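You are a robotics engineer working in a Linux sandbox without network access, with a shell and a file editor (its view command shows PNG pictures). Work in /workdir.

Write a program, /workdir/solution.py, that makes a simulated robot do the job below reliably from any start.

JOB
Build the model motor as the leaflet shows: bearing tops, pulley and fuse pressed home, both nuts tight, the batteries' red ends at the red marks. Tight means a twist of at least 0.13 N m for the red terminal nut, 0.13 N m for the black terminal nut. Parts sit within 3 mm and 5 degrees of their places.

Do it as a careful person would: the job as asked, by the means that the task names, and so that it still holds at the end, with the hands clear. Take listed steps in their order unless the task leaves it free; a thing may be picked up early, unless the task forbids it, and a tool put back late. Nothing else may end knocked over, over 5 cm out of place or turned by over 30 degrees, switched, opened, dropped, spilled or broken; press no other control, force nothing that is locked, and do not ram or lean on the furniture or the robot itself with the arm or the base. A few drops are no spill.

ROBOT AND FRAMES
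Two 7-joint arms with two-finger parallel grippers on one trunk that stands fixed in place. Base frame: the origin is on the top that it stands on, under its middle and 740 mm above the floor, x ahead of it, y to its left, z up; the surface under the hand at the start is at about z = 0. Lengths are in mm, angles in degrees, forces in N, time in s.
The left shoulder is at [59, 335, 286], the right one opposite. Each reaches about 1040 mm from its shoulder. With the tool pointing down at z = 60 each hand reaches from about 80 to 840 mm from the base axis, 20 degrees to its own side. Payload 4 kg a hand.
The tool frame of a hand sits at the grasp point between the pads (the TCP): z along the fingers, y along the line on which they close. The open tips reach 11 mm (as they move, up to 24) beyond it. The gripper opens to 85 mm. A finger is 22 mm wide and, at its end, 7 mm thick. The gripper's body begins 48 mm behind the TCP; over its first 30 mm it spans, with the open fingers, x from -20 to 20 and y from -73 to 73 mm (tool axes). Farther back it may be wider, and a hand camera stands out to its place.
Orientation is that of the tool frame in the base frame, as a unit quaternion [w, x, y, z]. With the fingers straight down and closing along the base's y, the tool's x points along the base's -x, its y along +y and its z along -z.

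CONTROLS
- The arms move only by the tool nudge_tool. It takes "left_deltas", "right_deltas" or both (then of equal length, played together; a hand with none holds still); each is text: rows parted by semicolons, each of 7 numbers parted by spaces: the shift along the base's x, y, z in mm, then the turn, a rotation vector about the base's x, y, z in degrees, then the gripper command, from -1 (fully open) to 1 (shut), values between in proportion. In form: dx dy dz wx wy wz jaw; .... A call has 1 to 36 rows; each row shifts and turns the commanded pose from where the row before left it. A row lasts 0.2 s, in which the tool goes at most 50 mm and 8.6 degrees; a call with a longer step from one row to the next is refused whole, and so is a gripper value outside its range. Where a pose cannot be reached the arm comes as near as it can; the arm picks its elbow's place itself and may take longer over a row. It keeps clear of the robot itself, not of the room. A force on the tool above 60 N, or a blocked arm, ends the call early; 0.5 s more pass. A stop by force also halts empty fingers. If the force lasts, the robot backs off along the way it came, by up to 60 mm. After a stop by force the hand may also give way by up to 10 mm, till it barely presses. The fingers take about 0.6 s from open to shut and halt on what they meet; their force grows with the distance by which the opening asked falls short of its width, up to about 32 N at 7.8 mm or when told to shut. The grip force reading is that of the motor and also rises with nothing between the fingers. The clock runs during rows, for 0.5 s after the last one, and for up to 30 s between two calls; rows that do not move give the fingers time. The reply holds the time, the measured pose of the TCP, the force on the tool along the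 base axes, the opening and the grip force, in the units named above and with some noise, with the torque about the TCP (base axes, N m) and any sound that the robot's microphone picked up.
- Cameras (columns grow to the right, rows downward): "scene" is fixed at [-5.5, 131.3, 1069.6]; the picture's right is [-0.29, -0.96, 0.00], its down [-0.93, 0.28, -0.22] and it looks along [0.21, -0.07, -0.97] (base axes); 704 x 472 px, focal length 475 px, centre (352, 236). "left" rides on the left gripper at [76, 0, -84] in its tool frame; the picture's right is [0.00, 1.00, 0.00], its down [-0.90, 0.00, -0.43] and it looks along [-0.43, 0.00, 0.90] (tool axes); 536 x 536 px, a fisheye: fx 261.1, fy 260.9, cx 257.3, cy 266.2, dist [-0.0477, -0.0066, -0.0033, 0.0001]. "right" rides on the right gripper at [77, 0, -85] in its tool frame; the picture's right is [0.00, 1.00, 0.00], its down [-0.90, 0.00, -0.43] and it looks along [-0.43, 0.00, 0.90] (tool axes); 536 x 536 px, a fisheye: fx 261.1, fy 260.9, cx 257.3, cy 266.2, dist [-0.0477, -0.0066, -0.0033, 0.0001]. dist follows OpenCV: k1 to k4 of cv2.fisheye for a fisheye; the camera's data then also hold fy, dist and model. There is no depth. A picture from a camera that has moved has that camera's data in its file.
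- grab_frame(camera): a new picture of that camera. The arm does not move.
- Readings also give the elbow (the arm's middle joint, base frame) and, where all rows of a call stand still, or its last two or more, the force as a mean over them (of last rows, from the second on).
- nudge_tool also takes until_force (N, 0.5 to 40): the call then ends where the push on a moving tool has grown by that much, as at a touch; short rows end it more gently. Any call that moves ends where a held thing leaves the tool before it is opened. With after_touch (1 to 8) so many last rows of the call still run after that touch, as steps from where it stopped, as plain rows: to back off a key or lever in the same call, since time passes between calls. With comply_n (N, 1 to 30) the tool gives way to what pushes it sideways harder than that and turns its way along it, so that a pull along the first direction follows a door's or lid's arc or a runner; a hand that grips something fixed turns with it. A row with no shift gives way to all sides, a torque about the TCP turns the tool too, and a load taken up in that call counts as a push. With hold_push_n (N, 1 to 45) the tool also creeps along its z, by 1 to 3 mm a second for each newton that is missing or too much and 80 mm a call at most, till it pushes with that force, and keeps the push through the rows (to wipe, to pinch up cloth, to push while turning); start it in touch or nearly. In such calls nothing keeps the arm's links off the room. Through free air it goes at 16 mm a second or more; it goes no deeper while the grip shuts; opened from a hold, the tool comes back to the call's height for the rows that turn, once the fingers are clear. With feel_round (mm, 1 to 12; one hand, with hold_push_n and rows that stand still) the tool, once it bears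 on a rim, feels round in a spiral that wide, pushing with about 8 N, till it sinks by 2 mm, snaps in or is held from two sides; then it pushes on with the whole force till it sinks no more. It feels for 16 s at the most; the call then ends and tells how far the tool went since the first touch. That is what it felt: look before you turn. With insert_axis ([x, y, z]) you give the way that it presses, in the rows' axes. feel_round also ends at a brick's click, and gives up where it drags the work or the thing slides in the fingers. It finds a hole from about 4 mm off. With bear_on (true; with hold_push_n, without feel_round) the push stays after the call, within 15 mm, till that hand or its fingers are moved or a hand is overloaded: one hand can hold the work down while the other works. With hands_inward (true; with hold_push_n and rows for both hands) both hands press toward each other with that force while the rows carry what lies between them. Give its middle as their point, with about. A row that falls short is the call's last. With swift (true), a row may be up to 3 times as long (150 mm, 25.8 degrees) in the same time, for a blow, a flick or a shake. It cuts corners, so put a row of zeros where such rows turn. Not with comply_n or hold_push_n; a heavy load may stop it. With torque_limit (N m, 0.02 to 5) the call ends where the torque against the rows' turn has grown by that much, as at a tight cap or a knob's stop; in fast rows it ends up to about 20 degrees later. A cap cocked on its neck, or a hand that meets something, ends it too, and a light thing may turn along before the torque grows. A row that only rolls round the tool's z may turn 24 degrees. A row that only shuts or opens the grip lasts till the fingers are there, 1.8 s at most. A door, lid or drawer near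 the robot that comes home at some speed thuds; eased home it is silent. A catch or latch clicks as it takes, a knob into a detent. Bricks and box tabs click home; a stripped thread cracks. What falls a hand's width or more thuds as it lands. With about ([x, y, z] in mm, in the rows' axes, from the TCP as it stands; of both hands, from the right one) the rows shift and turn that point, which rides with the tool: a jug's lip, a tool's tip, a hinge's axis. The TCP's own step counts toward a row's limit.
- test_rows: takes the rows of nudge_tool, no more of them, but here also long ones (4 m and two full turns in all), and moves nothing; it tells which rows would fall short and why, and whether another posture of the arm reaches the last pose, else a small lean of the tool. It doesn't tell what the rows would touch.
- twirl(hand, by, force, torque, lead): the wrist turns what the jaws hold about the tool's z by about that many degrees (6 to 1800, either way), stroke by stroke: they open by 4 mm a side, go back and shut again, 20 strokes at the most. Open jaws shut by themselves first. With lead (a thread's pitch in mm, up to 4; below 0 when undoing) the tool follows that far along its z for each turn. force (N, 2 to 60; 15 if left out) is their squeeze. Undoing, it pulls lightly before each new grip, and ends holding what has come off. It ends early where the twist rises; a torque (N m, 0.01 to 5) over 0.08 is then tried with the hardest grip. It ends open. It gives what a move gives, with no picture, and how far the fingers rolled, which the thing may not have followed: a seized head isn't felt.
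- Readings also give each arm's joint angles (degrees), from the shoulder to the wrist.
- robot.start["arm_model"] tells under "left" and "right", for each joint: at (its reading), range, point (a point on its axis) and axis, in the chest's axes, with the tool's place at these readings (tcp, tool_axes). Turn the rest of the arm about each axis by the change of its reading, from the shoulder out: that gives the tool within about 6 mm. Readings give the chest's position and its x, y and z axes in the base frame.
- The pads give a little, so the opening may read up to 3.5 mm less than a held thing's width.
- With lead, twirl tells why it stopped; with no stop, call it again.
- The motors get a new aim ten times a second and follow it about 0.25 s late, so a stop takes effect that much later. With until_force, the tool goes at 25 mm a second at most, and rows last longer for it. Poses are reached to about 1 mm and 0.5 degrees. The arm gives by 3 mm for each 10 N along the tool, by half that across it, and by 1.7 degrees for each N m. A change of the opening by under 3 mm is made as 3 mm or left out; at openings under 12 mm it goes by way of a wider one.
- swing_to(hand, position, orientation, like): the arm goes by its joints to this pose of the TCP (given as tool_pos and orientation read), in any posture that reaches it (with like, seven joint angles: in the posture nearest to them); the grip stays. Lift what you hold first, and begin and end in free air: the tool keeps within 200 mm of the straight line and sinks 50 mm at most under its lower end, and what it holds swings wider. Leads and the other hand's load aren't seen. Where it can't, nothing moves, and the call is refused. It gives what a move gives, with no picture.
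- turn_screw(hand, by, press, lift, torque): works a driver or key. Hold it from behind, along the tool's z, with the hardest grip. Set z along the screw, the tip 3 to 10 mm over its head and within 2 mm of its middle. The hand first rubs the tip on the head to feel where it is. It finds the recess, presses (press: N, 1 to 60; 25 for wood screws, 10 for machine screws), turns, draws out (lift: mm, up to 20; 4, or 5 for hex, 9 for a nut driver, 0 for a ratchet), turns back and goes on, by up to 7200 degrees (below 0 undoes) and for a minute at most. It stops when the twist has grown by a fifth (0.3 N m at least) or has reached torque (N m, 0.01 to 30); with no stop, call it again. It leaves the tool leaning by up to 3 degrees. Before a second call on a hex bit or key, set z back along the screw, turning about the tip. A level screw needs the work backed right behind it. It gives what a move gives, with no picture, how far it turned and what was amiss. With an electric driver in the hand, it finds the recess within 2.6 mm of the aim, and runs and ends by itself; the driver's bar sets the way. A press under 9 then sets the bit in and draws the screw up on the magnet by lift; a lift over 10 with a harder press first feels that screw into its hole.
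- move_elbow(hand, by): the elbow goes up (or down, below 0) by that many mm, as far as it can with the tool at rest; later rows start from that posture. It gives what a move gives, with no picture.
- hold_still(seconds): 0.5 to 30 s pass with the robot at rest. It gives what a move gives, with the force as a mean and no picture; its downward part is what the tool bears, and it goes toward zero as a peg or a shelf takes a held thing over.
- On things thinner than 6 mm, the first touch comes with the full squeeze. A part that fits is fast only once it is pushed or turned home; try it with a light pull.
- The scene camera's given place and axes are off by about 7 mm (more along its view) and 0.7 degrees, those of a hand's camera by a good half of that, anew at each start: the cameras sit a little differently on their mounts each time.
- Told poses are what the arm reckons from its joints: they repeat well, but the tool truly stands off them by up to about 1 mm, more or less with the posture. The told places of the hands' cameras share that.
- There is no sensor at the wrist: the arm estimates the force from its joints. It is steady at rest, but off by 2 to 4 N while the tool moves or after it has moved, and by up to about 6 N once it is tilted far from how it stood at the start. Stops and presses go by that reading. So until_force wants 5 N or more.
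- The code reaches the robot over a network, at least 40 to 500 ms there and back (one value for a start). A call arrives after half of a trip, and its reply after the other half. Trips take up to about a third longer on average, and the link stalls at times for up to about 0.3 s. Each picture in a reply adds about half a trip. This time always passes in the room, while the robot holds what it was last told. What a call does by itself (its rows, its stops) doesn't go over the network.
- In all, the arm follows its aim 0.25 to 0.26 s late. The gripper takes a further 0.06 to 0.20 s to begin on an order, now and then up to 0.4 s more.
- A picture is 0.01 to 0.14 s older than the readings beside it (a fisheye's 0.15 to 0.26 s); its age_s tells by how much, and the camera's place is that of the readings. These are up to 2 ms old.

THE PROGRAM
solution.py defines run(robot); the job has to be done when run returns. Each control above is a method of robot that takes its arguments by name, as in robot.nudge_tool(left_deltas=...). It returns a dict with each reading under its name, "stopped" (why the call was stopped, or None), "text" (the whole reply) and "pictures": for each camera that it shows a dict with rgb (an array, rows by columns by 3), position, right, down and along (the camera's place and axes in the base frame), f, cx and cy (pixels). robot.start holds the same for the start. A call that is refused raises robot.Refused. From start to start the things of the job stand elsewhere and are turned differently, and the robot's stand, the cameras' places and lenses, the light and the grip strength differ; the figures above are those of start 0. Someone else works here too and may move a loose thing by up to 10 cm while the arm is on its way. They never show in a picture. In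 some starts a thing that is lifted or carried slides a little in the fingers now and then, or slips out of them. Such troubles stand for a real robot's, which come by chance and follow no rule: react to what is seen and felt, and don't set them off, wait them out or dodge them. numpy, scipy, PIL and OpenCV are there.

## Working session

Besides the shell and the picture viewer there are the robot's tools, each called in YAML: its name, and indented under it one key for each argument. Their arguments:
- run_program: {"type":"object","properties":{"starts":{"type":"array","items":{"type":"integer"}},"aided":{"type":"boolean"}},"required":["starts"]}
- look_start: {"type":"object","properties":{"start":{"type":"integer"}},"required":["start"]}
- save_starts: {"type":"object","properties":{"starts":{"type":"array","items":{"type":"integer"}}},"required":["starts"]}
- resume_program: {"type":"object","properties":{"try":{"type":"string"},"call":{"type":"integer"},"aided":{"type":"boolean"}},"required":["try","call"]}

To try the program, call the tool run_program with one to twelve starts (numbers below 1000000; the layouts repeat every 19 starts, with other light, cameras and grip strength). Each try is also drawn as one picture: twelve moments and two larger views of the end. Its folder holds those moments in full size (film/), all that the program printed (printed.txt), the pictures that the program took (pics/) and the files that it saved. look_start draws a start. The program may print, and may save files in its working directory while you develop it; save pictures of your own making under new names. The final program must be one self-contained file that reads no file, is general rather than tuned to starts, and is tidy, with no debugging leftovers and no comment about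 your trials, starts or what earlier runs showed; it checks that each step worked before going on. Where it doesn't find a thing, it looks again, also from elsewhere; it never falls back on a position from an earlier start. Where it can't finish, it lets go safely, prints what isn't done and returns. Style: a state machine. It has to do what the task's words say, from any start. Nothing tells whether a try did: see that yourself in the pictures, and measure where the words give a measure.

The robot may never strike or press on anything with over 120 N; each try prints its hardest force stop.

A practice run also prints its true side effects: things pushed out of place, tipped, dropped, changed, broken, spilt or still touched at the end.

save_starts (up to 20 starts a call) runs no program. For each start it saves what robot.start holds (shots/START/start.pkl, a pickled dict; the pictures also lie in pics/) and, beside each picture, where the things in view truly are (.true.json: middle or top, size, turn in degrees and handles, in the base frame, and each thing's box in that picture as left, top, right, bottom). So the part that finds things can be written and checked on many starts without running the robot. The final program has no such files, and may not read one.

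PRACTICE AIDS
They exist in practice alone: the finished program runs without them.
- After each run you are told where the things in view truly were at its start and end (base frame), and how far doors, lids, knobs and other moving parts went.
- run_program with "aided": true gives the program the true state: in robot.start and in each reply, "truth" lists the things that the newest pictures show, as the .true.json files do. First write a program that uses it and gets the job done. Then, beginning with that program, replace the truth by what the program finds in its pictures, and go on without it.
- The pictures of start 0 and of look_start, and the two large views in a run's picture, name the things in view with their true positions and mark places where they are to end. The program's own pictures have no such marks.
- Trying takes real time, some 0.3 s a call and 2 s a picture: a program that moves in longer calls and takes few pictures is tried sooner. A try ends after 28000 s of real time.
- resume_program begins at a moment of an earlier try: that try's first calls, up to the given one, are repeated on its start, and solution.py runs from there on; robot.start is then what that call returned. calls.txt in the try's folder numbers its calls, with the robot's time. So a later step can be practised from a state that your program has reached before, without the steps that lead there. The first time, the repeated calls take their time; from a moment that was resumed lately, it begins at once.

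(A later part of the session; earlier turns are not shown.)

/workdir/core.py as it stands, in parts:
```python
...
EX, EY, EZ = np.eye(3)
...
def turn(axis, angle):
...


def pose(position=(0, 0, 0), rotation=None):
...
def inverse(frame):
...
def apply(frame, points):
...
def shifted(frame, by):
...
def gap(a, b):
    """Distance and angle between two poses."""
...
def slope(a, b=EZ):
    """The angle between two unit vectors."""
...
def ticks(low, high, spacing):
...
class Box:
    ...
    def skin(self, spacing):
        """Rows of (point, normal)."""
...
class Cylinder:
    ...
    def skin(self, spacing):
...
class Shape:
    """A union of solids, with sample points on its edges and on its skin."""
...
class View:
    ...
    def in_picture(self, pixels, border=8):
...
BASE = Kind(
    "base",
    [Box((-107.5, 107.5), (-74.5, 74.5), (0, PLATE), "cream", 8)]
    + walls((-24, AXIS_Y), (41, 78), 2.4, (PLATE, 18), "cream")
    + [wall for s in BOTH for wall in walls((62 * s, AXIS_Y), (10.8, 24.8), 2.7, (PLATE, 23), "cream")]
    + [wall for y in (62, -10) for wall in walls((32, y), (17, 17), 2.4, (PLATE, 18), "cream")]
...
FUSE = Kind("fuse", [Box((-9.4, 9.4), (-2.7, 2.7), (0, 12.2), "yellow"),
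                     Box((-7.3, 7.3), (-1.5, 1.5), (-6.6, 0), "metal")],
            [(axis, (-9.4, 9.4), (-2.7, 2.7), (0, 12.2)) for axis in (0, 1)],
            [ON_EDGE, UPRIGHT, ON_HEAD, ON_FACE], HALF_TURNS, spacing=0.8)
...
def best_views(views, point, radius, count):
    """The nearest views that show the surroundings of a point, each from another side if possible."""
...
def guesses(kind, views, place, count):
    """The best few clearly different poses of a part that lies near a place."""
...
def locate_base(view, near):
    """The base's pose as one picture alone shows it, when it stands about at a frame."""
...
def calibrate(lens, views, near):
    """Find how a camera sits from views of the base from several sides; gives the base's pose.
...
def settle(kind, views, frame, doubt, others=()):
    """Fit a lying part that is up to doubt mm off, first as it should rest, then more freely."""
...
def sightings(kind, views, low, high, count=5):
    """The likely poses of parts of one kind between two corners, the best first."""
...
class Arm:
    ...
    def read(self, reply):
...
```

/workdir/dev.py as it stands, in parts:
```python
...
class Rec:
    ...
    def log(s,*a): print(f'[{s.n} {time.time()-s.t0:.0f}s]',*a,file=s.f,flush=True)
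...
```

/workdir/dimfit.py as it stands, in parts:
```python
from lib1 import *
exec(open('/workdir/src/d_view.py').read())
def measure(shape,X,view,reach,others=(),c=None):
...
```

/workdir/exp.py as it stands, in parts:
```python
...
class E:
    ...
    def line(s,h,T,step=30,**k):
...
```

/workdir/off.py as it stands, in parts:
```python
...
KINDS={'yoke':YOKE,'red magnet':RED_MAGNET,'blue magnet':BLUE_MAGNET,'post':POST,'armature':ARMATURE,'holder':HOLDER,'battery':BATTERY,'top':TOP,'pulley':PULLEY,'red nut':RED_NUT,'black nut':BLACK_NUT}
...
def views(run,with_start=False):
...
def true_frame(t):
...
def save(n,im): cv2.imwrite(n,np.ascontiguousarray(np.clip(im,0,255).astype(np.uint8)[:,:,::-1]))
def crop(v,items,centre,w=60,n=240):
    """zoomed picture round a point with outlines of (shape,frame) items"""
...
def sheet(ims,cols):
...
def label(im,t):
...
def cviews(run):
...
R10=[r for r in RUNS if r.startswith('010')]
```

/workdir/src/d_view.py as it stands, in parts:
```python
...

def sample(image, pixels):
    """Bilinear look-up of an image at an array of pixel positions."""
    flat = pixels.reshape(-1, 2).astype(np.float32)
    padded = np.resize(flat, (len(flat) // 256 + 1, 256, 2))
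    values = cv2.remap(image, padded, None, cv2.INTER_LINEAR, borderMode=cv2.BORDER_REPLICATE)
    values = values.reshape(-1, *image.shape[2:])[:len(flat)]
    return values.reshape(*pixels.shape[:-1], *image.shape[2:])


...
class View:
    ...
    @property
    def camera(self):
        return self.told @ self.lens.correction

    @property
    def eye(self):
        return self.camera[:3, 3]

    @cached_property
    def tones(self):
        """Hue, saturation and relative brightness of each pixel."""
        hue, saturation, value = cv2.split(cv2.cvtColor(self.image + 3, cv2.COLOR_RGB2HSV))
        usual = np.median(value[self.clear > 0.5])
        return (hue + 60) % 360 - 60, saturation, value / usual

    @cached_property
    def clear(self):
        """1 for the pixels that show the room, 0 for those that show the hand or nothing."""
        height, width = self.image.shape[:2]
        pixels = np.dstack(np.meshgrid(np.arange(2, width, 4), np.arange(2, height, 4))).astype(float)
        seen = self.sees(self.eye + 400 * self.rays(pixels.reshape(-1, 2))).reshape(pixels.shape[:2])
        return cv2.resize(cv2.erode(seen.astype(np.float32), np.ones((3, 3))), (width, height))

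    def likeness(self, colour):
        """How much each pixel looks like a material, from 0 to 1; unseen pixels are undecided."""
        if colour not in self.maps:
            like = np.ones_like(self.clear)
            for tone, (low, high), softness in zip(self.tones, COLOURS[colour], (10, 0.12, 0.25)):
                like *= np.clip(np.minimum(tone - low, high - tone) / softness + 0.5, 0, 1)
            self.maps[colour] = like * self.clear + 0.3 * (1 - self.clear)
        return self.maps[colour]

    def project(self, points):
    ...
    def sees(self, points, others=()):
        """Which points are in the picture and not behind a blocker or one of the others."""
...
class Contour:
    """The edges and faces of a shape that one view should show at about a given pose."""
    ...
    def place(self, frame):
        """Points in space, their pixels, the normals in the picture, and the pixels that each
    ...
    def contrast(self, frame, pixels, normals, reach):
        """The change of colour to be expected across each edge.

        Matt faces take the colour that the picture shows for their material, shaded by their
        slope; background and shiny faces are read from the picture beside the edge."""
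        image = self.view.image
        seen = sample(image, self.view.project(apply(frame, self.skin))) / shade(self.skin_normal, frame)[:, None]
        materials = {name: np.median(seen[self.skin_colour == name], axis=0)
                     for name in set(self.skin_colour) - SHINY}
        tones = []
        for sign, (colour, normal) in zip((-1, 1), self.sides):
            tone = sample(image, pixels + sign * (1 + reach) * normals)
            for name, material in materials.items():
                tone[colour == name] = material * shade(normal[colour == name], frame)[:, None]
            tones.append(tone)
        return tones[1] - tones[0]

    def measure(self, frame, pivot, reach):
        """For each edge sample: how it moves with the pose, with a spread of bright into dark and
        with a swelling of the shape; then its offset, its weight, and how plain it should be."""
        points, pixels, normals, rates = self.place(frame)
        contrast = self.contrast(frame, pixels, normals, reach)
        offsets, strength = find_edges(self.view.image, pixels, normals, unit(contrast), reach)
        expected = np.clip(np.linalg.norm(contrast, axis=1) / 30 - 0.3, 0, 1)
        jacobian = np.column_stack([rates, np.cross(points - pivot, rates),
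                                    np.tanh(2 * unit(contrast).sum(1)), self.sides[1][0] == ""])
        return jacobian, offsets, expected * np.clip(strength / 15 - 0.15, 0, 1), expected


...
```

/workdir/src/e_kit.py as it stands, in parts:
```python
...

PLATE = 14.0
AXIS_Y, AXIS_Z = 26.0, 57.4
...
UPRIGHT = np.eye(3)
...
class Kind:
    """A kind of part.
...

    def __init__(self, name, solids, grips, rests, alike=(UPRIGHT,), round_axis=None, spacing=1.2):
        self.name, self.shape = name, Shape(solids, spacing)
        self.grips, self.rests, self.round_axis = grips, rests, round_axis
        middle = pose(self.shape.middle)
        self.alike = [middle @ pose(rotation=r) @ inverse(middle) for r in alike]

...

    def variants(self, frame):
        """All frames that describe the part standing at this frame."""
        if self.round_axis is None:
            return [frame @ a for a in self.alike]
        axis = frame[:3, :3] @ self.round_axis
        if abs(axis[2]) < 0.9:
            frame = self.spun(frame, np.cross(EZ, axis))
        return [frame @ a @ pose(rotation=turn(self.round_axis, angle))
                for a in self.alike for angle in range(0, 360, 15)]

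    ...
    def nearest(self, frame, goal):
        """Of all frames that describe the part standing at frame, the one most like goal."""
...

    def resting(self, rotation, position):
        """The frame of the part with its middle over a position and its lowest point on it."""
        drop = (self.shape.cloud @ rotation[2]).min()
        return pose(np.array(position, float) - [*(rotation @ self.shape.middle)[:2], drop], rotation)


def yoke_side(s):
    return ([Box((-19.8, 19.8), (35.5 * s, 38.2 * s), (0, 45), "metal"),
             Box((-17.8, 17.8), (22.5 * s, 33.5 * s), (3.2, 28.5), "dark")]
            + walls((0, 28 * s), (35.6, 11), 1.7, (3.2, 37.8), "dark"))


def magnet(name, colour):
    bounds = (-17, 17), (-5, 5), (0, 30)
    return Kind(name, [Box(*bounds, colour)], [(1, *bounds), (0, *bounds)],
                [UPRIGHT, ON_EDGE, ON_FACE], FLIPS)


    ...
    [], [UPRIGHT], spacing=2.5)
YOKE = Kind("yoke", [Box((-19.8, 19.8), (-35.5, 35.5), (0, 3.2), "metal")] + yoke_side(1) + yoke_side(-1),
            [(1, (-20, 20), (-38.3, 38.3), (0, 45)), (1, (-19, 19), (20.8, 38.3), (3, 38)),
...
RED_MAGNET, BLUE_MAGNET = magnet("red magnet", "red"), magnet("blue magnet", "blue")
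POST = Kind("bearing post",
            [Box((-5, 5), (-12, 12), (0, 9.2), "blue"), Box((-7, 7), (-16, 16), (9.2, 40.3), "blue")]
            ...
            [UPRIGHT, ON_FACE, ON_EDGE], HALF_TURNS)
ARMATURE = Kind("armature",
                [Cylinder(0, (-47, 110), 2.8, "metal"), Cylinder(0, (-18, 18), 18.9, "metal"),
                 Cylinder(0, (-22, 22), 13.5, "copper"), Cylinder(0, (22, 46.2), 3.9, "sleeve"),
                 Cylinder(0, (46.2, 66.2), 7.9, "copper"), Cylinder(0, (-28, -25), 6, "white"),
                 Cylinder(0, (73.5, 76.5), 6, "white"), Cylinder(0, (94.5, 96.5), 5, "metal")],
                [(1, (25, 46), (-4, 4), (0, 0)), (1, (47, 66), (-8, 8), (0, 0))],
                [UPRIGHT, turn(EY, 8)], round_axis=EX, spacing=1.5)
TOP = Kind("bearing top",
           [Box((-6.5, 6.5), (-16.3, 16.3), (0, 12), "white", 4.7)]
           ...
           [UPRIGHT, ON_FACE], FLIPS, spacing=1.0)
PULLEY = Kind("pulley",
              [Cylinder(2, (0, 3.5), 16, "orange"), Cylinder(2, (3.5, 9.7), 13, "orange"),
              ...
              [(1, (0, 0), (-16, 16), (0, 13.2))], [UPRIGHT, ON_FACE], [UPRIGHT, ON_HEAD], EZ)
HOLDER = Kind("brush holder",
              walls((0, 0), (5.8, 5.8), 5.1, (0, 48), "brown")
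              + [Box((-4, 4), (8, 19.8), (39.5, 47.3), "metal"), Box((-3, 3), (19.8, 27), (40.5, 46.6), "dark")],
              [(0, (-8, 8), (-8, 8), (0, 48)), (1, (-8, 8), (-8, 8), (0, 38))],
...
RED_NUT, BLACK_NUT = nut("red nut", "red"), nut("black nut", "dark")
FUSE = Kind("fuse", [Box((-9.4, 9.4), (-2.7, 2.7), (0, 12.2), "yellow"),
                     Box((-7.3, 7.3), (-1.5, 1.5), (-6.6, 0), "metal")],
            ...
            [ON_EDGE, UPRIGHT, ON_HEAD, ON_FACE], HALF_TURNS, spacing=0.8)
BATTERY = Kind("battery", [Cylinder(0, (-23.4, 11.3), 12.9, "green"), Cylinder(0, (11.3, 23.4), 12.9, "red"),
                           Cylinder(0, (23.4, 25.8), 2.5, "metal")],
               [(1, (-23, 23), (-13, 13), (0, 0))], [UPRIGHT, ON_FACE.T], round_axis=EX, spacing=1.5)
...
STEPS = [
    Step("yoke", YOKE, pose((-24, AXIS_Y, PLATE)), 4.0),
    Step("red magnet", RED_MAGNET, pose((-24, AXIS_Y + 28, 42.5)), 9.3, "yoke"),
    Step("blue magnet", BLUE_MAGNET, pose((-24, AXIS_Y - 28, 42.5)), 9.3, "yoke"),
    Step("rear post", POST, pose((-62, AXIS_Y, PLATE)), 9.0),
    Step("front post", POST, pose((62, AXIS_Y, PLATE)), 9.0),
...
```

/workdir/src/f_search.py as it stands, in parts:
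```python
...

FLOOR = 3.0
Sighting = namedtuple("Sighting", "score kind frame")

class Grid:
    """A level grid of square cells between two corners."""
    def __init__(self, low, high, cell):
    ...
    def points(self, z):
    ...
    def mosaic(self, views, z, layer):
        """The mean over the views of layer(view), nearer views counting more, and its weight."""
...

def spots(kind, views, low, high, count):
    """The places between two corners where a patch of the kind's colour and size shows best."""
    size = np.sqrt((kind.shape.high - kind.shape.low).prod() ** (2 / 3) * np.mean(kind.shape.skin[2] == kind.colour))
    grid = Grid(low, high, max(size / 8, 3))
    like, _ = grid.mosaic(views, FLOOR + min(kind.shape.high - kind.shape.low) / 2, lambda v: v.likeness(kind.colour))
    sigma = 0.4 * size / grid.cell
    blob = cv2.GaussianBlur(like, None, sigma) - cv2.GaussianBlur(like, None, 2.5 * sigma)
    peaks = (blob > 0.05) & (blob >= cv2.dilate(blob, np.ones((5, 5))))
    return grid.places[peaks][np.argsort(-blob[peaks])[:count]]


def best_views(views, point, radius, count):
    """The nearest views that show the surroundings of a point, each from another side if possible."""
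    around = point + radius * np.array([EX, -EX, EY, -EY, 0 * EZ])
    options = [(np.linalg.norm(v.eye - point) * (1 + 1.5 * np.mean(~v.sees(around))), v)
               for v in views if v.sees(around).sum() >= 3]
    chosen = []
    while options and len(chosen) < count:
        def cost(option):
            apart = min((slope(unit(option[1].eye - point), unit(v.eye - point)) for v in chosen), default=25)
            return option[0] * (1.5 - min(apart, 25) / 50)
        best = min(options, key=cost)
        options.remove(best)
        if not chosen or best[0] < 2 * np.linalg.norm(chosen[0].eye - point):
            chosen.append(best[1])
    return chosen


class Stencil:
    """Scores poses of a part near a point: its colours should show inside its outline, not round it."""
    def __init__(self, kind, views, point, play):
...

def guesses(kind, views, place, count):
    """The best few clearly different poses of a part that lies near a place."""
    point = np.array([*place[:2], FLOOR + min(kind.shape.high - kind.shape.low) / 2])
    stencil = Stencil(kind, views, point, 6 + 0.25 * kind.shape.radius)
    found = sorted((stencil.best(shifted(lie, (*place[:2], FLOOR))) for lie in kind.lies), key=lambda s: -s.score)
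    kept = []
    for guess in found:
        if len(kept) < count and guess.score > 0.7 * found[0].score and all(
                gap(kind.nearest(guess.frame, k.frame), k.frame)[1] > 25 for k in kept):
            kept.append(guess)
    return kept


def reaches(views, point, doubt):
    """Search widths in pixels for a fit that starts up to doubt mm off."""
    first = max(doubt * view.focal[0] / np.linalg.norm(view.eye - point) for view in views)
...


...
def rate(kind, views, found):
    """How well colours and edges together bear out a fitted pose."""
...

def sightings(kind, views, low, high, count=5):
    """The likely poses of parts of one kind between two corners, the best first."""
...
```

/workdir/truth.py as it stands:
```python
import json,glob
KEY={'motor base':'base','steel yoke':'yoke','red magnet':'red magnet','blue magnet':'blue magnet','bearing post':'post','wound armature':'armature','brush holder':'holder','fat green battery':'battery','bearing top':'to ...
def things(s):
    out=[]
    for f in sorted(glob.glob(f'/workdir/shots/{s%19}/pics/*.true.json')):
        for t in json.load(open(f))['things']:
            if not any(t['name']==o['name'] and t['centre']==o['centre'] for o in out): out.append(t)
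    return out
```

```bash
cd /workdir && cat > tmp/cal0.py <<'EOF'
from off import *
HE={}
for run in R10:
    V=[v for v in views(run,True)]; s=int(run.split('start')[1]); T=true_frame(things(s)[0])
    for cam in('left','right'):
        vs=[v for v in V if v.name==cam][-5:]
        B=calibrate(vs[0].lens,vs,T)
        if B is None: print(run,cam,'failed',[round(locate_base(v,T).support,2) for v in vs]); continue
        HE[run,cam]=vs[0].lens.correction; HE[run,cam,'base']=B
pickle.dump(HE,open('tmp/he.pkl','wb'))
EOF
python - <<'EOF'
s=open('/workdir/src/d_view.py').read()
s=s.replace('''        hue, saturation, value = cv2.split(cv2.cvtColor(self.image + 3, cv2.COLOR_RGB2HSV))
''','''        height, width = self.image.shape[:2]
        grey = self.image[int(0.82 * height):int(0.93 * height), int(0.41 * width):int(0.56 * width)].mean((0, 1))
        balanced = (self.image + 3) * (grey[1] / grey) ** (0.6 * self.fisheye)
        hue, saturation, value = cv2.split(cv2.cvtColor(balanced, cv2.COLOR_RGB2HSV))
''')
open('/workdir/src/d_view.py','w').write(s)
EOF
./py tmp/cal0.py
cat > tmp/col.py <<'EOF'
from off import *
import matplotlib
S={}; POSES={}
for run in R10:
    V,B=cviews(run); s=int(run.split('start')[1]); items=[('base',BASE,B)]
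    for t in things(s):
        if t['name'] not in KEY or t['name']=='motor base': continue
        key=KEY[t['name']]; k=KINDS[key]; c=np.array(t['centre'],float)
        near=best_views(V,c,k.shape.radius*.6,3)
        if not near: continue
        F=true_frame(t); cands=[g.frame for g in guesses(k,near,c,3)]
        if t['tilt']==0 or key=='armature': cands+=[F,pose(c)@pose(rotation=turn(EZ,180))@pose(-c)@F]
        f=max((settle(k,near,G,2) for G in cands),key=lambda f:f.support)
        if np.linalg.norm(apply(f.frame,k.shape.middle)-c)<6 and f.support>.4: items.append((key,k,f.frame))
        else: print(run,key,'?',round(f.support,2),t['centre'],t['tilt'])
    o=sightings(FUSE,V,(200,-100),(480,450),3)
    if o: items.append(('fuse',FUSE,o[0].frame))
    POSES[run]=[(a,c) for a,b,c in items]
    for key,k,F in items:
        c=apply(F,k.shape.middle); oth=[(b.shape,G,1.0) for a,b,G in items if G is not F]
        for v in best_views(V,c,k.shape.radius*.6,3):
            C=Contour(k.shape,F,v,oth)
            if len(C.skin)<10: continue
            T=np.dstack(v.tones); pix=v.project(apply(F,C.skin)); e=v.project(apply(F,C.point)) if len(C.point) else np.zeros((1,2))
            far=cdist(pix,e).min(1)>1.2
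            px=T[np.round(pix[:,1]).astype(int),np.round(pix[:,0]).astype(int)]
            for m in set(C.skin_colour):
                x=px[(C.skin_colour==m)&far]
                if len(x): S.setdefault((key,str(m)),[]).append(x[np.random.randint(len(x),size=30)])
            if key!='base':
                a=np.arange(30)*.21; ring=c*(1,1,0)+(0,0,3)+(k.shape.radius+4)*np.column_stack([np.cos(a),np.sin(a),0*a]); ring=ring[v.sees(ring,oth+[(k.shape,F,1.0)])]
                if len(ring): pix=v.project(ring); S.setdefault(('ground',''),[]).append(T[np.round(pix[:,1]).astype(int),np.round(pix[:,0]).astype(int)])
pickle.dump(S,open('tmp/colours.pkl','wb')); pickle.dump(POSES,open('tmp/poses.pkl','wb'))
EOF
sed -i '/^import matplotlib/d' tmp/col.py; ./py tmp/col.py
cat > tmp/colp.py <<'EOF'
from off import *
S=pickle.load(open('tmp/colours.pkl','rb')); ims=[]
for k,v in sorted(S.items()):
    if k[1] in('hole',) or k in [('base','metal'),('battery','metal'),('holder','dark'),('base','red')]: continue
    x=np.vstack(v); im=np.full((130,380,3),255,np.uint8)
    for h in range(-60,301,60): cv2.line(im,(int((h+60)*.7),0),(int((h+60)*.7),130),(210,210,210))
    for q in (.25,.5,.75): cv2.line(im,(0,int(129-q*125)),(380,int(129-q*125)),(210,210,210))
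    for q in (0,.5,1,1.5,2): cv2.line(im,(int(255+q*50),0),(int(255+q*50),130),(170,170,250))
    for h,s,val in x[np.random.permutation(len(x))[:2500]]:
        im[int(129-s*125),int((h+60)*.7)]=(0,0,0); im[int(129-s*125),int(255+min(val,2.45)*50)]=(200,0,0)
    im[:,-1]=0; im[-1]=0; ims.append(label(im,'               '+' '.join(k)))
save('tmp/a.png',sheet(ims,4))
EOF
./py tmp/colp.py
```

```text
010_start26 holder ? 0.62 [284.0, -315.0, 29.0] 0
010_start32 holder ? 0.55 [284.0, -315.0, 29.0] 0
```

View /workdir/tmp/a.png

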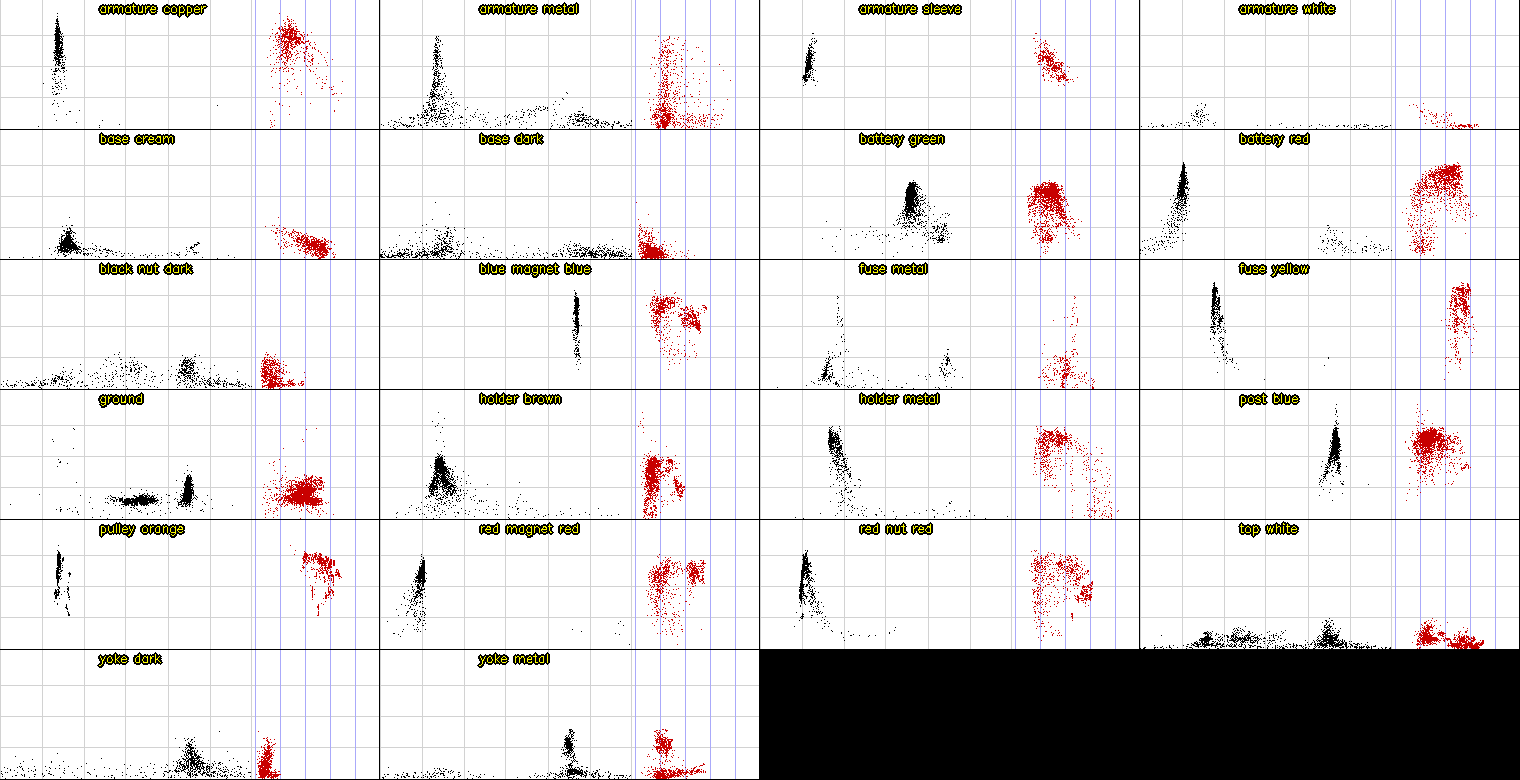

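```bash
cd /workdir && python - <<'EOF'
s=open('src/d_view.py').read()
a=s.index('SHINY ='); b=s.index('def sample(')
s=s[:a]+'''SHINY = {"metal", "steel", "core", "brass", "hole"}

# Each material: boxes of hue (degrees), saturation and brightness (1 is the picture's median).
ANY = (-99, 399)
COPPER = (10, 35), (0.42, 2), (0.15, 9)
STEEL = [(ANY, (-1, 0.08), ANY), (ANY, (-1, 0.45), (-1, 0.6))]
COLOURS = {
    "red": [((-20, 14), (0.3, 2), (0.12, 9))],
    "sleeve": [((0, 22), (0.3, 2), (0.15, 9))],
    "copper": [COPPER],
    "orange": [((17, 43), (0.3, 2), (0.55, 9))],
    "brown": [((8, 50), (0.14, 0.6), (-1, 1.05))],
    "yellow": [((38, 72), (0.24, 2), (0.6, 9))],
    "brass": [((38, 72), (0.26, 2), (0.2, 9))],
    "green": [((135, 178), (0.3, 2), (0.1, 9))],
    "blue": [((211, 240), (0.4, 2), (0.1, 9))],
    "cream": [((15, 80), (0.04, 0.33), (0.7, 9)), (ANY, (-1, 0.12), (1.2, 9))],
    "white": [(ANY, (-1, 0.08), (0.5, 9)), (ANY, (-1, 0.16), (1.3, 9))],
    "dark": [(ANY, (-1, 0.38), (-1, 0.45)), (ANY, (-1, 0.06), (-1, 0.85))],
    "steel": STEEL,
    "core": STEEL + [COPPER],
}


'''+s[b:]
s=s.replace('''            like = np.ones_like(self.clear)
            for tone, (low, high), softness in zip(self.tones, COLOURS[colour], (10, 0.12, 0.25)):
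                like *= np.clip(np.minimum(tone - low, high - tone) / softness + 0.5, 0, 1)
''','''            like = np.max([np.prod([np.clip(np.minimum(tone - low, high - tone) / softness + 0.5, 0, 1)
                                    for tone, (low, high), softness in zip(self.tones, box, (8, 0.08, 0.25))], 0)
                           for box in COLOURS[colour]], 0)
''')
open('src/d_view.py','w').write(s)
s=open('src/e_kit.py').read()
s=s.replace('(0, 45), "metal")','(0, 45), "steel")').replace('(0, 3.2), "metal")','(0, 3.2), "steel")').replace('18.9, "metal")','18.9, "core")').replace('(39.5, 47.3), "metal")','(39.5, 47.3), "brass")')
a=s.index('    @cached_property\n    def colour'); b=s.index('    @cached_property\n    def lies')
s=s[:a]+s[b:]
s=s.replace('''    def __init__(self, name, solids, grips, rests, alike=(UPRIGHT,), round_axis=None, spacing=1.2):
        self.name, self.shape = name, Shape(solids, spacing)''','''    def __init__(self, name, colour, solids, grips, rests, alike=(UPRIGHT,), round_axis=None, spacing=1.2):
        self.name, self.colour, self.shape = name, colour, Shape(solids, spacing)''')
for a,b in (('Kind(name, [','Kind(name, colour, ['),('    "base",\n','    "base", "cream",\n'),('Kind("yoke", ','Kind("yoke", "steel", '),('Kind("bearing post",','Kind("bearing post", "blue",'),('Kind("armature",','Kind("armature", "copper",'),('Kind("bearing top",','Kind("bearing top", "white",'),('Kind("pulley",','Kind("pulley", "orange",'),('Kind("brush holder",','Kind("brush holder", "brown",'),('Kind("fuse", ','Kind("fuse", "yellow", '),('Kind("battery", ','Kind("battery", "green", ')):
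    assert a in s,a; s=s.replace(a,b)
open('src/e_kit.py','w').write(s)
s=open('src/f_search.py').read()
a=s.index('def spots('); b=s.index('def best_views')
s=s[:a]+'''def spots(kind, views, grid):
    """The places on a grid where a patch of the kind's colour and size shows, the plainest first."""
    size = np.sqrt(np.sort(kind.shape.high - kind.shape.low)[:2].prod())
    like, _ = grid.mosaic(views, kind.waist, lambda v: v.likeness(kind.colour))
    sigma = 0.45 * size / grid.cell
    blob = cv2.GaussianBlur(like, None, sigma) - cv2.GaussianBlur(like, None, 2.5 * sigma)
    peaks = (blob > 0.05) & (blob >= cv2.dilate(blob, np.ones((5, 5))))
    return grid.points(kind.waist)[peaks][np.argsort(-blob[peaks])]


'''+s[b:]
a=s.index('def sightings(')
s=s[:a]+'''def identify(kind, views, place, others=()):
    """The best pose for a part of this kind near a place, or None."""
    near = best_views(views, place, 0.6 * kind.shape.radius, 2)
    found = []
    for guess in guesses(kind, near, place, 3) if near else []:
        if guess.score > 0.15:
            fitted = settle(kind, near, guess.frame, 3 + 0.03 * kind.shape.radius, others)
            found.append(Sighting(rate(kind, near, fitted), kind, fitted.frame))
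    return max(found, key=lambda s: s.score, default=None)


def overlap(a, b):
    """Whether two things, each with a kind and a frame, claim the same space."""
    def share(inner, outer):
        local = apply(inverse(outer.frame) @ inner.frame, inner.kind.shape.skin[0][::7])
        return ((local > outer.kind.shape.low) & (local < outer.kind.shape.high)).all(1).mean()
    return max(share(a, b), share(b, a)) > 0.25


def search(wanted, views, grid, known=(), allowed=lambda point: True):
    """Look for a list of kinds on a grid, away from the known things; gives the sightings."""
    found = []
    for kind in dict.fromkeys(wanted):
        places = [p for p in spots(kind, views, grid) if allowed(p)
                  and not any(covers(thing, p) for thing in known)]
        found += filter(None, (identify(kind, views, p) for p in places[:3 + 2 * wanted.count(kind)]))
    taken = []
    for sighting in sorted(found, key=lambda s: -s.score):
        if (sighting.score > 0.35 and sum(t.kind is sighting.kind for t in taken) < wanted.count(sighting.kind)
                and not any(overlap(sighting, thing) for thing in [*known, *taken])):
            taken.append(sighting)
    return taken


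def covers(thing, point):
    """Whether a thing stands over a point."""
    cloud = apply(thing.frame, thing.kind.shape.cloud)
    return np.hypot(*(cloud[:, :2] - point[:2]).T).min() < 4
'''
s=s.replace('''    point = np.array([*place[:2], FLOOR + min(kind.shape.high - kind.shape.low) / 2])
    stencil = Stencil(kind, views, point,''','''    stencil = Stencil(kind, views, np.array([*place[:2], kind.waist]),''').replace('FLOOR = 3.0\n','')
open('src/f_search.py','w').write(s)
s=open('src/e_kit.py').read()
s=s.replace('PLATE = 14.0','FLOOR, PLATE = 3.0, 14.0').replace('''        middle = pose(self.shape.middle)
''','''        self.waist = FLOOR + min(min(self.shape.high - self.shape.low) / 2, 16)
        middle = pose(self.shape.middle)
''')
open('src/e_kit.py','w').write(s)
EOF
cat > tmp/det.py <<'EOF'
from off import *
P=pickle.load(open('tmp/poses.pkl','rb')); ALL=dict(KINDS,fuse=FUSE,base=BASE); ims=[]
for run in R10[int(sys.argv[1])::int(sys.argv[2])]:
    V,B=cviews(run); s=int(run.split('start')[1]); t0=time.time(); line=[]
    grid=Grid((30,-680),(540,520),3); b=search([BASE],V[:5],Grid((80,-450),(450,300),8))
    wanted=[st.kind for st in STEPS]; got=search(wanted,V,grid,b,lambda p:p[0]<470 or abs(p[1]-B[1,3])>200)
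    line=[f'base {b[0].score:.2f} {np.round(gap(b[0].frame,B))}']; T=[(ALL[k],F) for k,F in P[run][1:]]
    for o in got:
        m=apply(o.frame,o.kind.shape.middle); g=[gap(o.kind.nearest(o.frame,F),F) for k,F in T if k is o.kind]; g=min(g) if g else (99,99)
        bad=g[0]>3 or g[1]>6
        if bad or o.score<0.55:
            line.append(f'{o.kind.name} {o.score:.2f}'+(f' BAD{g[0]:.0f},{g[1]:.0f}' if bad else ''))
            if bad: ims+=[label(crop(v,[(o.kind.shape,o.frame)],m,o.kind.shape.radius*3.2,160),f'{s} {o.kind.name[:9]} {o.score:.2f}') for v in best_views(V,m,o.kind.shape.radius*.6,2)]
        wanted.remove(o.kind)
    print(run,f'{time.time()-t0:.0f}s',' | '.join(line),'MISSING',[k.name for k in wanted],flush=True)
pickle.dump(ims,open(f'tmp/ims{sys.argv[1]}.pkl','wb'))
EOF
cat > two <<'EOF'
#!/bin/bash
cd /workdir; rm -f tmp/ims?.pkl; ./py $1 0 2 > tmp/o0 2>&1 & sleep 0.5; ./py $1 1 2 > tmp/o1 2>&1; wait; cat tmp/o0 tmp/o1
./py -c "
from off import *
ims=sum((pickle.load(open(f,'rb')) for f in sorted(glob.glob('tmp/ims?.pkl'))),[])
if ims: save('tmp/a.png',sheet(ims[:60],1600//ims[0].shape[1]))"
EOF
chmod +x two; ./two tmp/det.py
```

```text
010_start19 14s base 0.77 [0. 0.] | bearing top 0.57 BAD140,91 MISSING []
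010_start21 14s base 0.78 [1. 0.] | fuse 0.75 BAD12,177 | blue magnet 0.67 BAD20,86 | brush holder 0.55 BAD3,5 | red nut 0.54 BAD14,91 MISSING []
010_start23 14s base 0.70 [1. 0.] | red magnet 0.80 BAD20,86 | bearing post 0.76 BAD3,4 | black nut 0.62 BAD8,77 | red nut 0.60 BAD10,95 MISSING []
010_start26 12s base 0.69 [1. 0.] | red nut 0.65 BAD10,91 | black nut 0.61 BAD131,86 | brush holder 0.60 BAD58,7 | brush holder 0.48 MISSING []
010_start29 14s base 0.73 [0. 0.] | fuse 0.83 BAD12,180 | brush holder 0.73 BAD6,7 | red nut 0.60 BAD10,86 | black nut 0.57 BAD11,95 | brush holder 0.56 BAD5,6 | bearing top 0.54 BAD119,112 MISSING []
010_start31 14s base 0.78 [1. 0.] | fuse 0.77 BAD8,114 | bearing top 0.63 BAD98,77 | red nut 0.48 BAD10,99 MISSING []
010_start20 15s base 0.73 [1. 0.] | black nut 0.66 BAD7,40 | red nut 0.55 BAD11,115 | armature 0.53 BAD4,5 MISSING []
010_start22 15s base 0.78 [1. 0.] | fuse 0.82 BAD12,179 | brush holder 0.72 BAD3,4 | black nut 0.64 BAD10,109 | red nut 0.61 BAD9,110 MISSING ['armature']
010_start24 14s base 0.73 [1. 0.] | brush holder 0.75 BAD5,6 | fuse 0.72 BAD11,144 | red nut 0.59 BAD12,108 | brush holder 0.55 BAD6,8 MISSING []
010_start27 14s base 0.74 [1. 0.] | red nut 0.62 BAD11,106 | brush holder 0.56 BAD3,4 | bearing top 0.55 BAD155,98 | black nut 0.52 BAD247,46 MISSING ['armature']
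010_start30 13s base 0.64 [1. 0.] | fuse 0.75 BAD9,131 | black nut 0.62 BAD12,89 | red nut 0.61 BAD11,90 | brush holder 0.36 BAD676,179 MISSING ['brush holder']
010_start32 14s base 0.77 [0. 0.] | brush holder 0.63 BAD57,4 | black nut 0.58 BAD231,92 MISSING []
```

View /workdir/tmp/a.png

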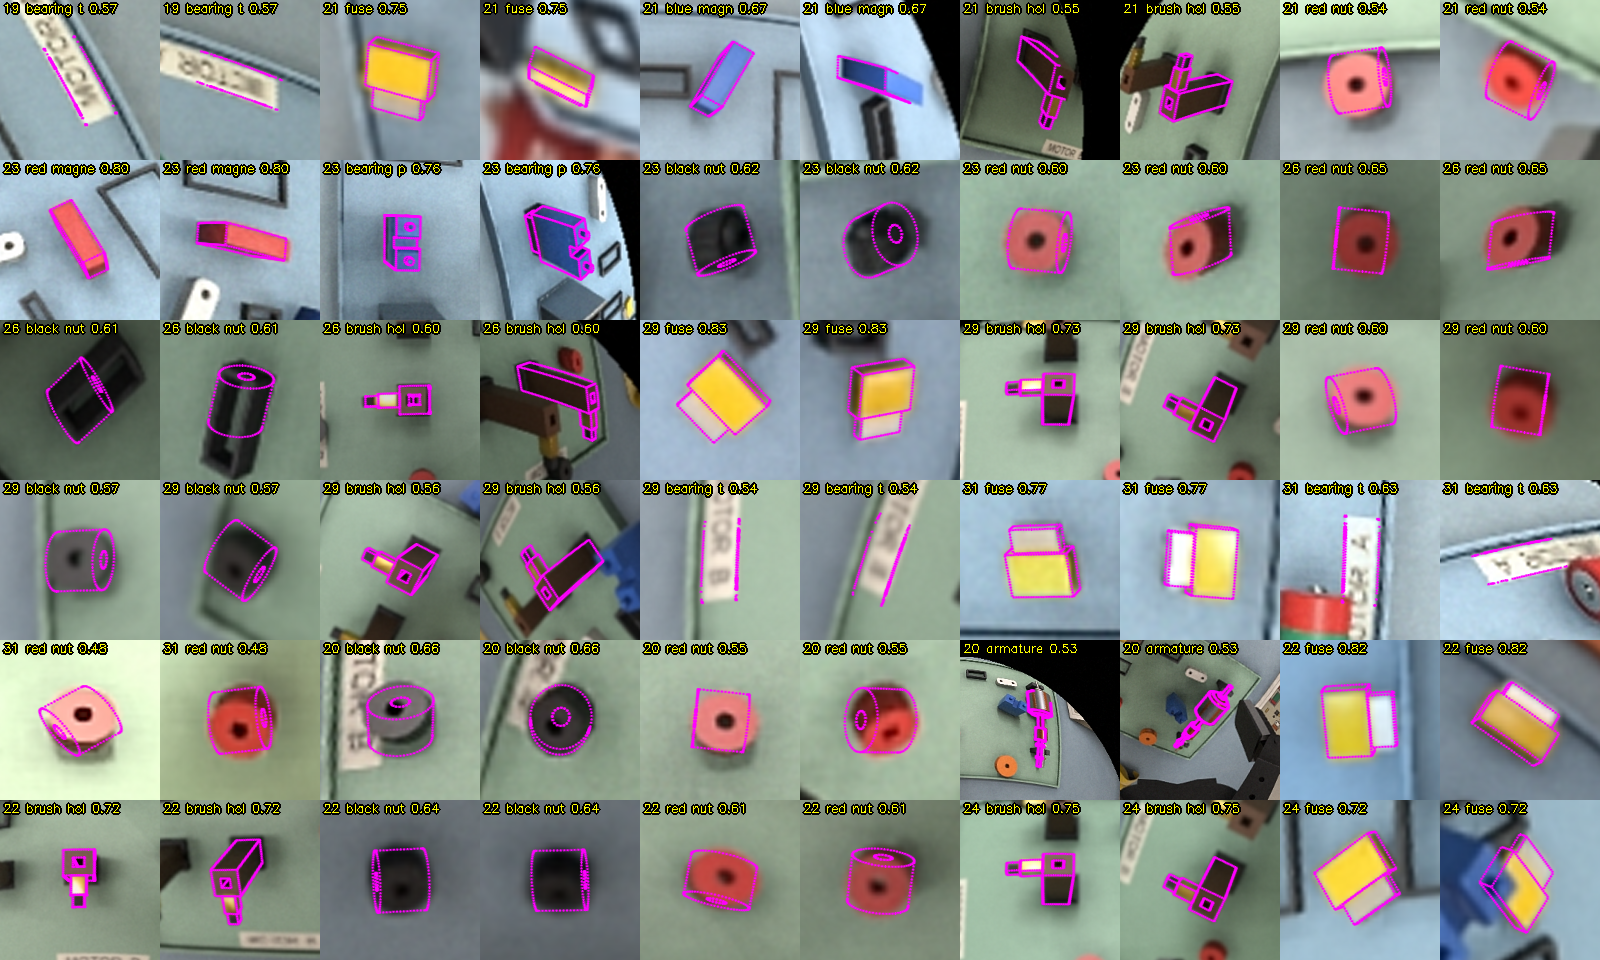

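```bash
cd /workdir && python - <<'EOF'
s=open('src/d_view.py').read()
s=s.replace('''            tones.append(tone)
        return tones[1] - tones[0]
''','''            tones.append(tone)
        for (colour, _), tone, other in zip(self.sides, tones, tones[::-1]):
            tone[colour == "hole"] = 0.45 * other[colour == "hole"]
        return tones[1] - tones[0]
''')
s=s.replace('''slope; background and shiny faces are read from the picture beside the edge."""''','''slope; holes are darker; background and shiny faces are read from beside the edge."""''')
s=s.replace('''        return jacobian, offsets, expected * np.clip(strength / 15 - 0.15, 0, 1), expected
''','''        weights = expected * np.clip(strength / 15 - 0.15, 0, 1)
        return jacobian, offsets, weights, np.maximum(expected, 0.4 * jacobian[:, 7])
''')
open('src/d_view.py','w').write(s)
s=open('src/e_kit.py').read()
a=s.index('    @cached_property\n    def lies'); b=s.index('    def variants')
s=s[:a]+'''    @cached_property
    def lies(self):
        """For each rest, frames turned all ways about the vertical, the coloured faces over the origin."""
        step = min(np.degrees(3 * self.shape.spacing / self.shape.radius), 10)
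        anchor = self.shape.skin[0][self.shape.skin[2] == self.colour].mean(0)
        lies = []
        for rest in self.rests:
            first = self.resting(rest, (0, 0, 0))
            first = shifted(first, -apply(first, anchor) * (1, 1, 0))
            same = [gap(self.nearest(pose(rotation=turn(EZ, a)) @ first, first), first)[1] < 1 for a in (90, 180)]
            span = 1 if same[0] else 180 if same[1] else 360
            lies.append([pose(rotation=turn(EZ, yaw)) @ first for yaw in ticks(0, span, step)])
        return lies

'''+s[b:]
s=s.replace('''    def resting(self''','''    def foot(self, frame):
        """The height of the part's lowest point."""
        return float((self.shape.cloud @ frame[2, :3]).min() + frame[2, 3])

    def resting(self''').replace('''        drop = (self.shape.cloud @ rotation[2]).min()
''','''        drop = self.foot(pose(rotation=rotation))
''')
open('src/e_kit.py','w').write(s)
s=open('src/f_search.py').read()
a=s.index('def guesses('); b=s.index('def reaches')
s=s[:a]+'''def guesses(kind, views, place):
    """Rough poses for a part that lies near a place: up to two clearly different ones for each rest."""
    stencil = Stencil(kind, views, np.array([*place[:2], kind.waist]), 6 + 0.25 * kind.shape.radius)
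    kept = []
    for lies in kind.lies:
        found = sorted((stencil.best(shifted(lie, (*place[:2], FLOOR))) for lie in lies), key=lambda s: -s.score)
        apart = [s for s in found if gap(kind.nearest(s.frame, found[0].frame), found[0].frame)[1] > 50]
        kept += found[:1] + [s for s in apart[:1] if s.score > 0.85 * found[0].score]
    best = max(guess.score for guess in kept)
    return [guess for guess in kept if guess.score > max(0.7 * best, 0.15)]


'''+s[b:]
s=s.replace('''    for guess in guesses(kind, near, place, 3) if near else []:
        if guess.score > 0.15:
            fitted = settle(kind, near, guess.frame, 3 + 0.03 * kind.shape.radius, others)
            found.append(Sighting(rate(kind, near, fitted), kind, fitted.frame))
''','''    for guess in guesses(kind, near, place) if near else []:
        fitted = settle(kind, near, guess.frame, 3 + 0.03 * kind.shape.radius, others)
        sunk = max(-kind.foot(fitted.frame) - 1.5, 0)
        found.append(Sighting(rate(kind, near, fitted) * np.exp(-sunk / 8), kind, fitted.frame))
''')
open('src/f_search.py','w').write(s)
s=open('tmp/det.py').read()
a=s.index('    for o in got:'); b=s.index("    print(run")
s=s[:a]+'''    for o in got:
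        m=apply(o.frame,o.kind.shape.middle); T=[t for t in things(s) if ALL.get(KEY.get(t['name'])) is o.kind]; bad=False
        if T:
            t=min(T,key=lambda t:np.linalg.norm(m-t['centre'])); d=np.linalg.norm(m-t['centre']); tilt=slope(o.frame[:3,2]); tilt=min(tilt,180-tilt)
            a=abs(tilt-t['tilt']) if o.kind not in(ARMATURE,BATTERY) else 0
            if t['tilt']==0 and o.kind.round_axis is None: a=gap(o.kind.nearest(o.frame,true_frame(t)),true_frame(t))[1]
            bad=d>3.5 or a>6
        if bad or o.score<0.55:
            line.append(f'{o.kind.name} {o.score:.2f}'+(f' BAD{d:.0f},{a:.0f}' if bad else ''))
            if bad: ims+=[label(crop(v,[(o.kind.shape,o.frame)],m,o.kind.shape.radius*3.2,160),f'{s} {o.kind.name[:9]} {o.score:.2f}') for v in best_views(V,m,o.kind.shape.radius*.6,2)]
        wanted.remove(o.kind)
'''+s[b:]
open('tmp/det.py','w').write(s)
EOF
./two tmp/det.py
```

```text
010_start19 17s base 0.77 [0. 0.] | brush holder 0.66 BAD4,180 | bearing top 0.52 BAD143,92 MISSING []
010_start21 16s base 0.78 [1. 0.] | brush holder 0.75 BAD1,180 | brush holder 0.58 BAD0,179 MISSING []
010_start23 16s base 0.70 [1. 0.] | bearing top 0.83 BAD0,6 | red magnet 0.80 BAD2,86 | brush holder 0.76 BAD1,179 | brush holder 0.66 BAD0,179 | black nut 0.58 BAD5,46 MISSING []
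010_start26 16s base 0.69 [1. 0.] | brush holder 0.60 BAD2,179 | brush holder 0.48 BAD3,180 MISSING []
010_start29 18s base 0.74 [0. 0.] | brush holder 0.65 BAD3,179 | brush holder 0.55 BAD3,179 | bearing top 0.52 BAD124,114 MISSING []
010_start31 15s base 0.78 [1. 0.] | brush holder 0.60 BAD1,179 MISSING []
010_start20 16s base 0.73 [1. 0.] | brush holder 0.74 BAD1,180 | brush holder 0.62 BAD1,180 MISSING []
010_start22 15s base 0.78 [1. 0.] | brush holder 0.64 BAD1,179 | brush holder 0.58 BAD2,179 MISSING ['armature']
010_start24 16s base 0.73 [1. 0.] | brush holder 0.65 BAD3,179 | battery 0.62 BAD5,0 | brush holder 0.55 BAD3,178 MISSING []
010_start27 18s base 0.74 [1. 0.] | brush holder 0.74 BAD1,180 | brush holder 0.62 BAD2,179 | bearing top 0.48 BAD147,76 | black nut 0.47 BAD545,88 MISSING []
010_start30 18s base 0.64 [1. 0.] | brush holder 0.48 BAD13,93 | brush holder 0.43 BAD3,179 MISSING []
010_start32 14s base 0.77 [0. 0.] | brush holder 0.61 BAD2,180 | brush holder 0.60 BAD1,179 MISSING []
```

View /workdir/tmp/a.png

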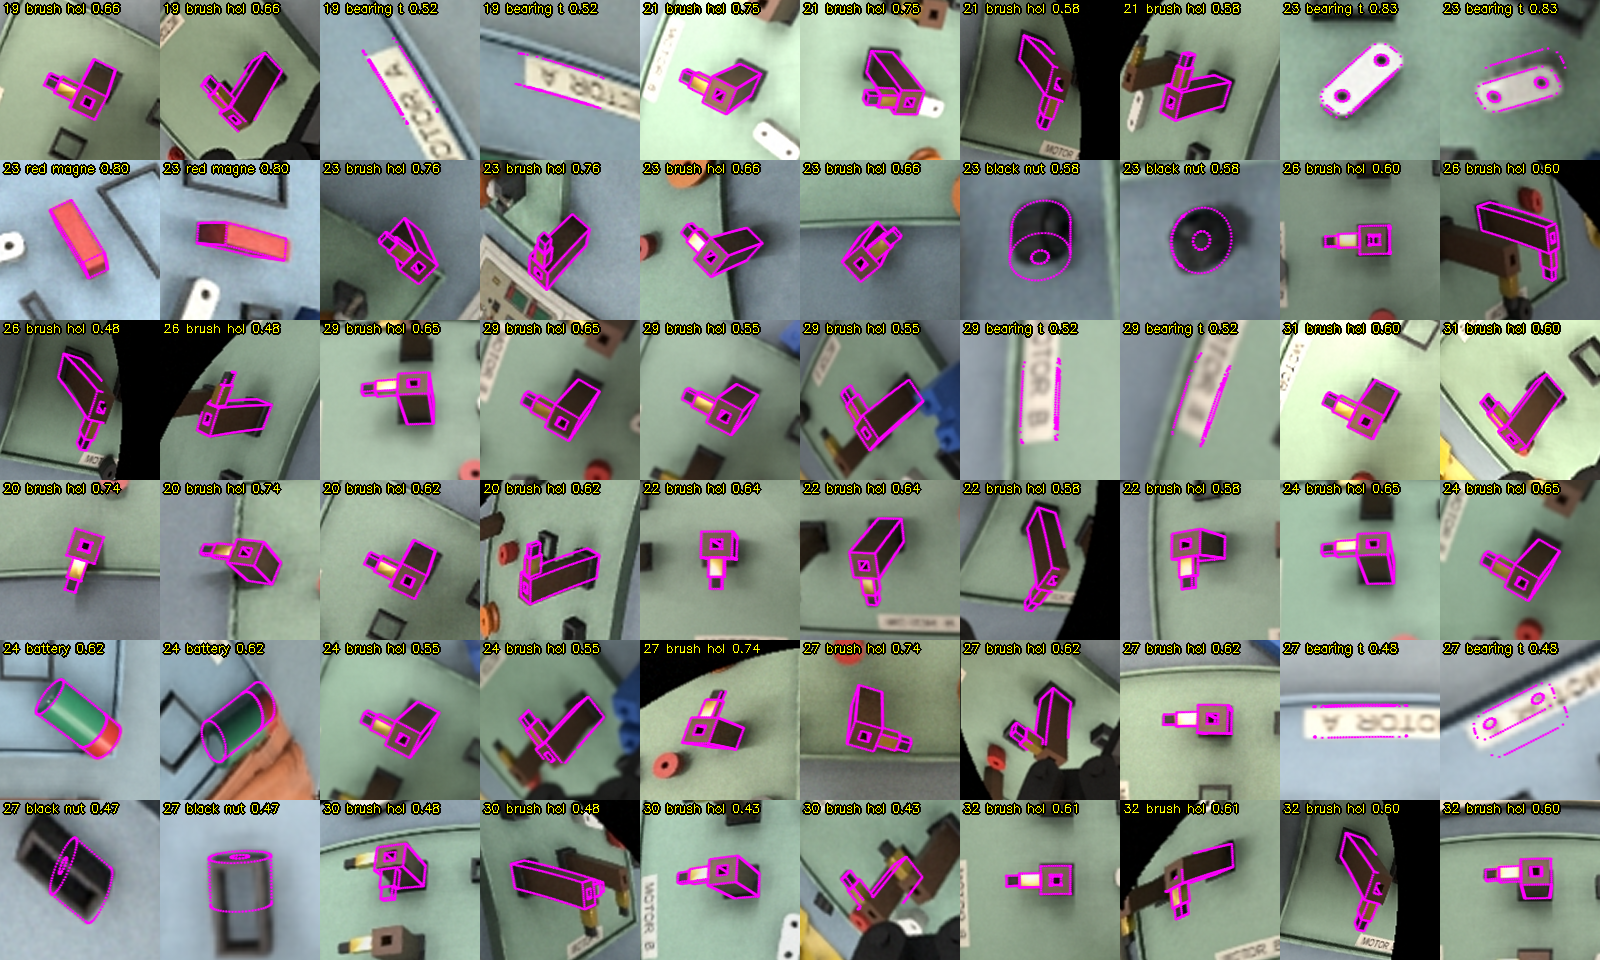

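```bash
cd /workdir && cat > tmp/sweep.py <<'EOF'
from off import *
rows=[]
for run,cam,lo,hi in (('010_start26','left',(215,170),(470,390)),('010_start19','right',(200,-350),(490,-120))):
    V,B=cviews(run); g=Grid(lo,hi,0.7); c=np.r_[(np.array(lo)+hi)/2,5]
    vs=best_views(V,c,50,4); zs=np.arange(-1,32,1.); cost=[]
    for z in zs:
        P=g.points(z); I=[];W=[]
        for v in vs:
            p=v.project(P); im=np.log(sample(v.image,p).mean(2)+10); im=im-cv2.GaussianBlur(im,None,6); I.append(im); W.append(sample(v.clear,p)*v.in_picture(p)+1e-3)
        I=np.array(I);W=np.array(W); m=(I*W).sum(0)/W.sum(0); cost.append(cv2.GaussianBlur((W*(I-m)**2).sum(0)/W.sum(0),None,5))
    cost=np.array(cost); z=zs[cost.argmin(0)]; conf=(cost.mean(0)>0.002)
    col=cv2.applyColorMap(np.clip(z*8,0,255).astype(np.uint8),cv2.COLORMAP_TURBO)[:,:,::-1]*conf[...,None]
    top=sample(vs[0].image,vs[0].project(g.points(8))); im=np.hstack([top,col]).astype(np.uint8); im=np.ascontiguousarray(im)
    for i in range(12,z.shape[0],24):
        for j in range(12,z.shape[1]-8,24):
            if conf[i,j]: cv2.putText(im,str(int(z[i,j])),(j+z.shape[1]-6,i+4),0,0.33,(255,255,255),1)
    rows.append(cv2.copyMakeBorder(im,0,420-im.shape[0],0,670-im.shape[1],0))
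save('tmp/a.png',np.hstack(rows))
EOF
./py tmp/sweep.py
```

```text
(no output)
```

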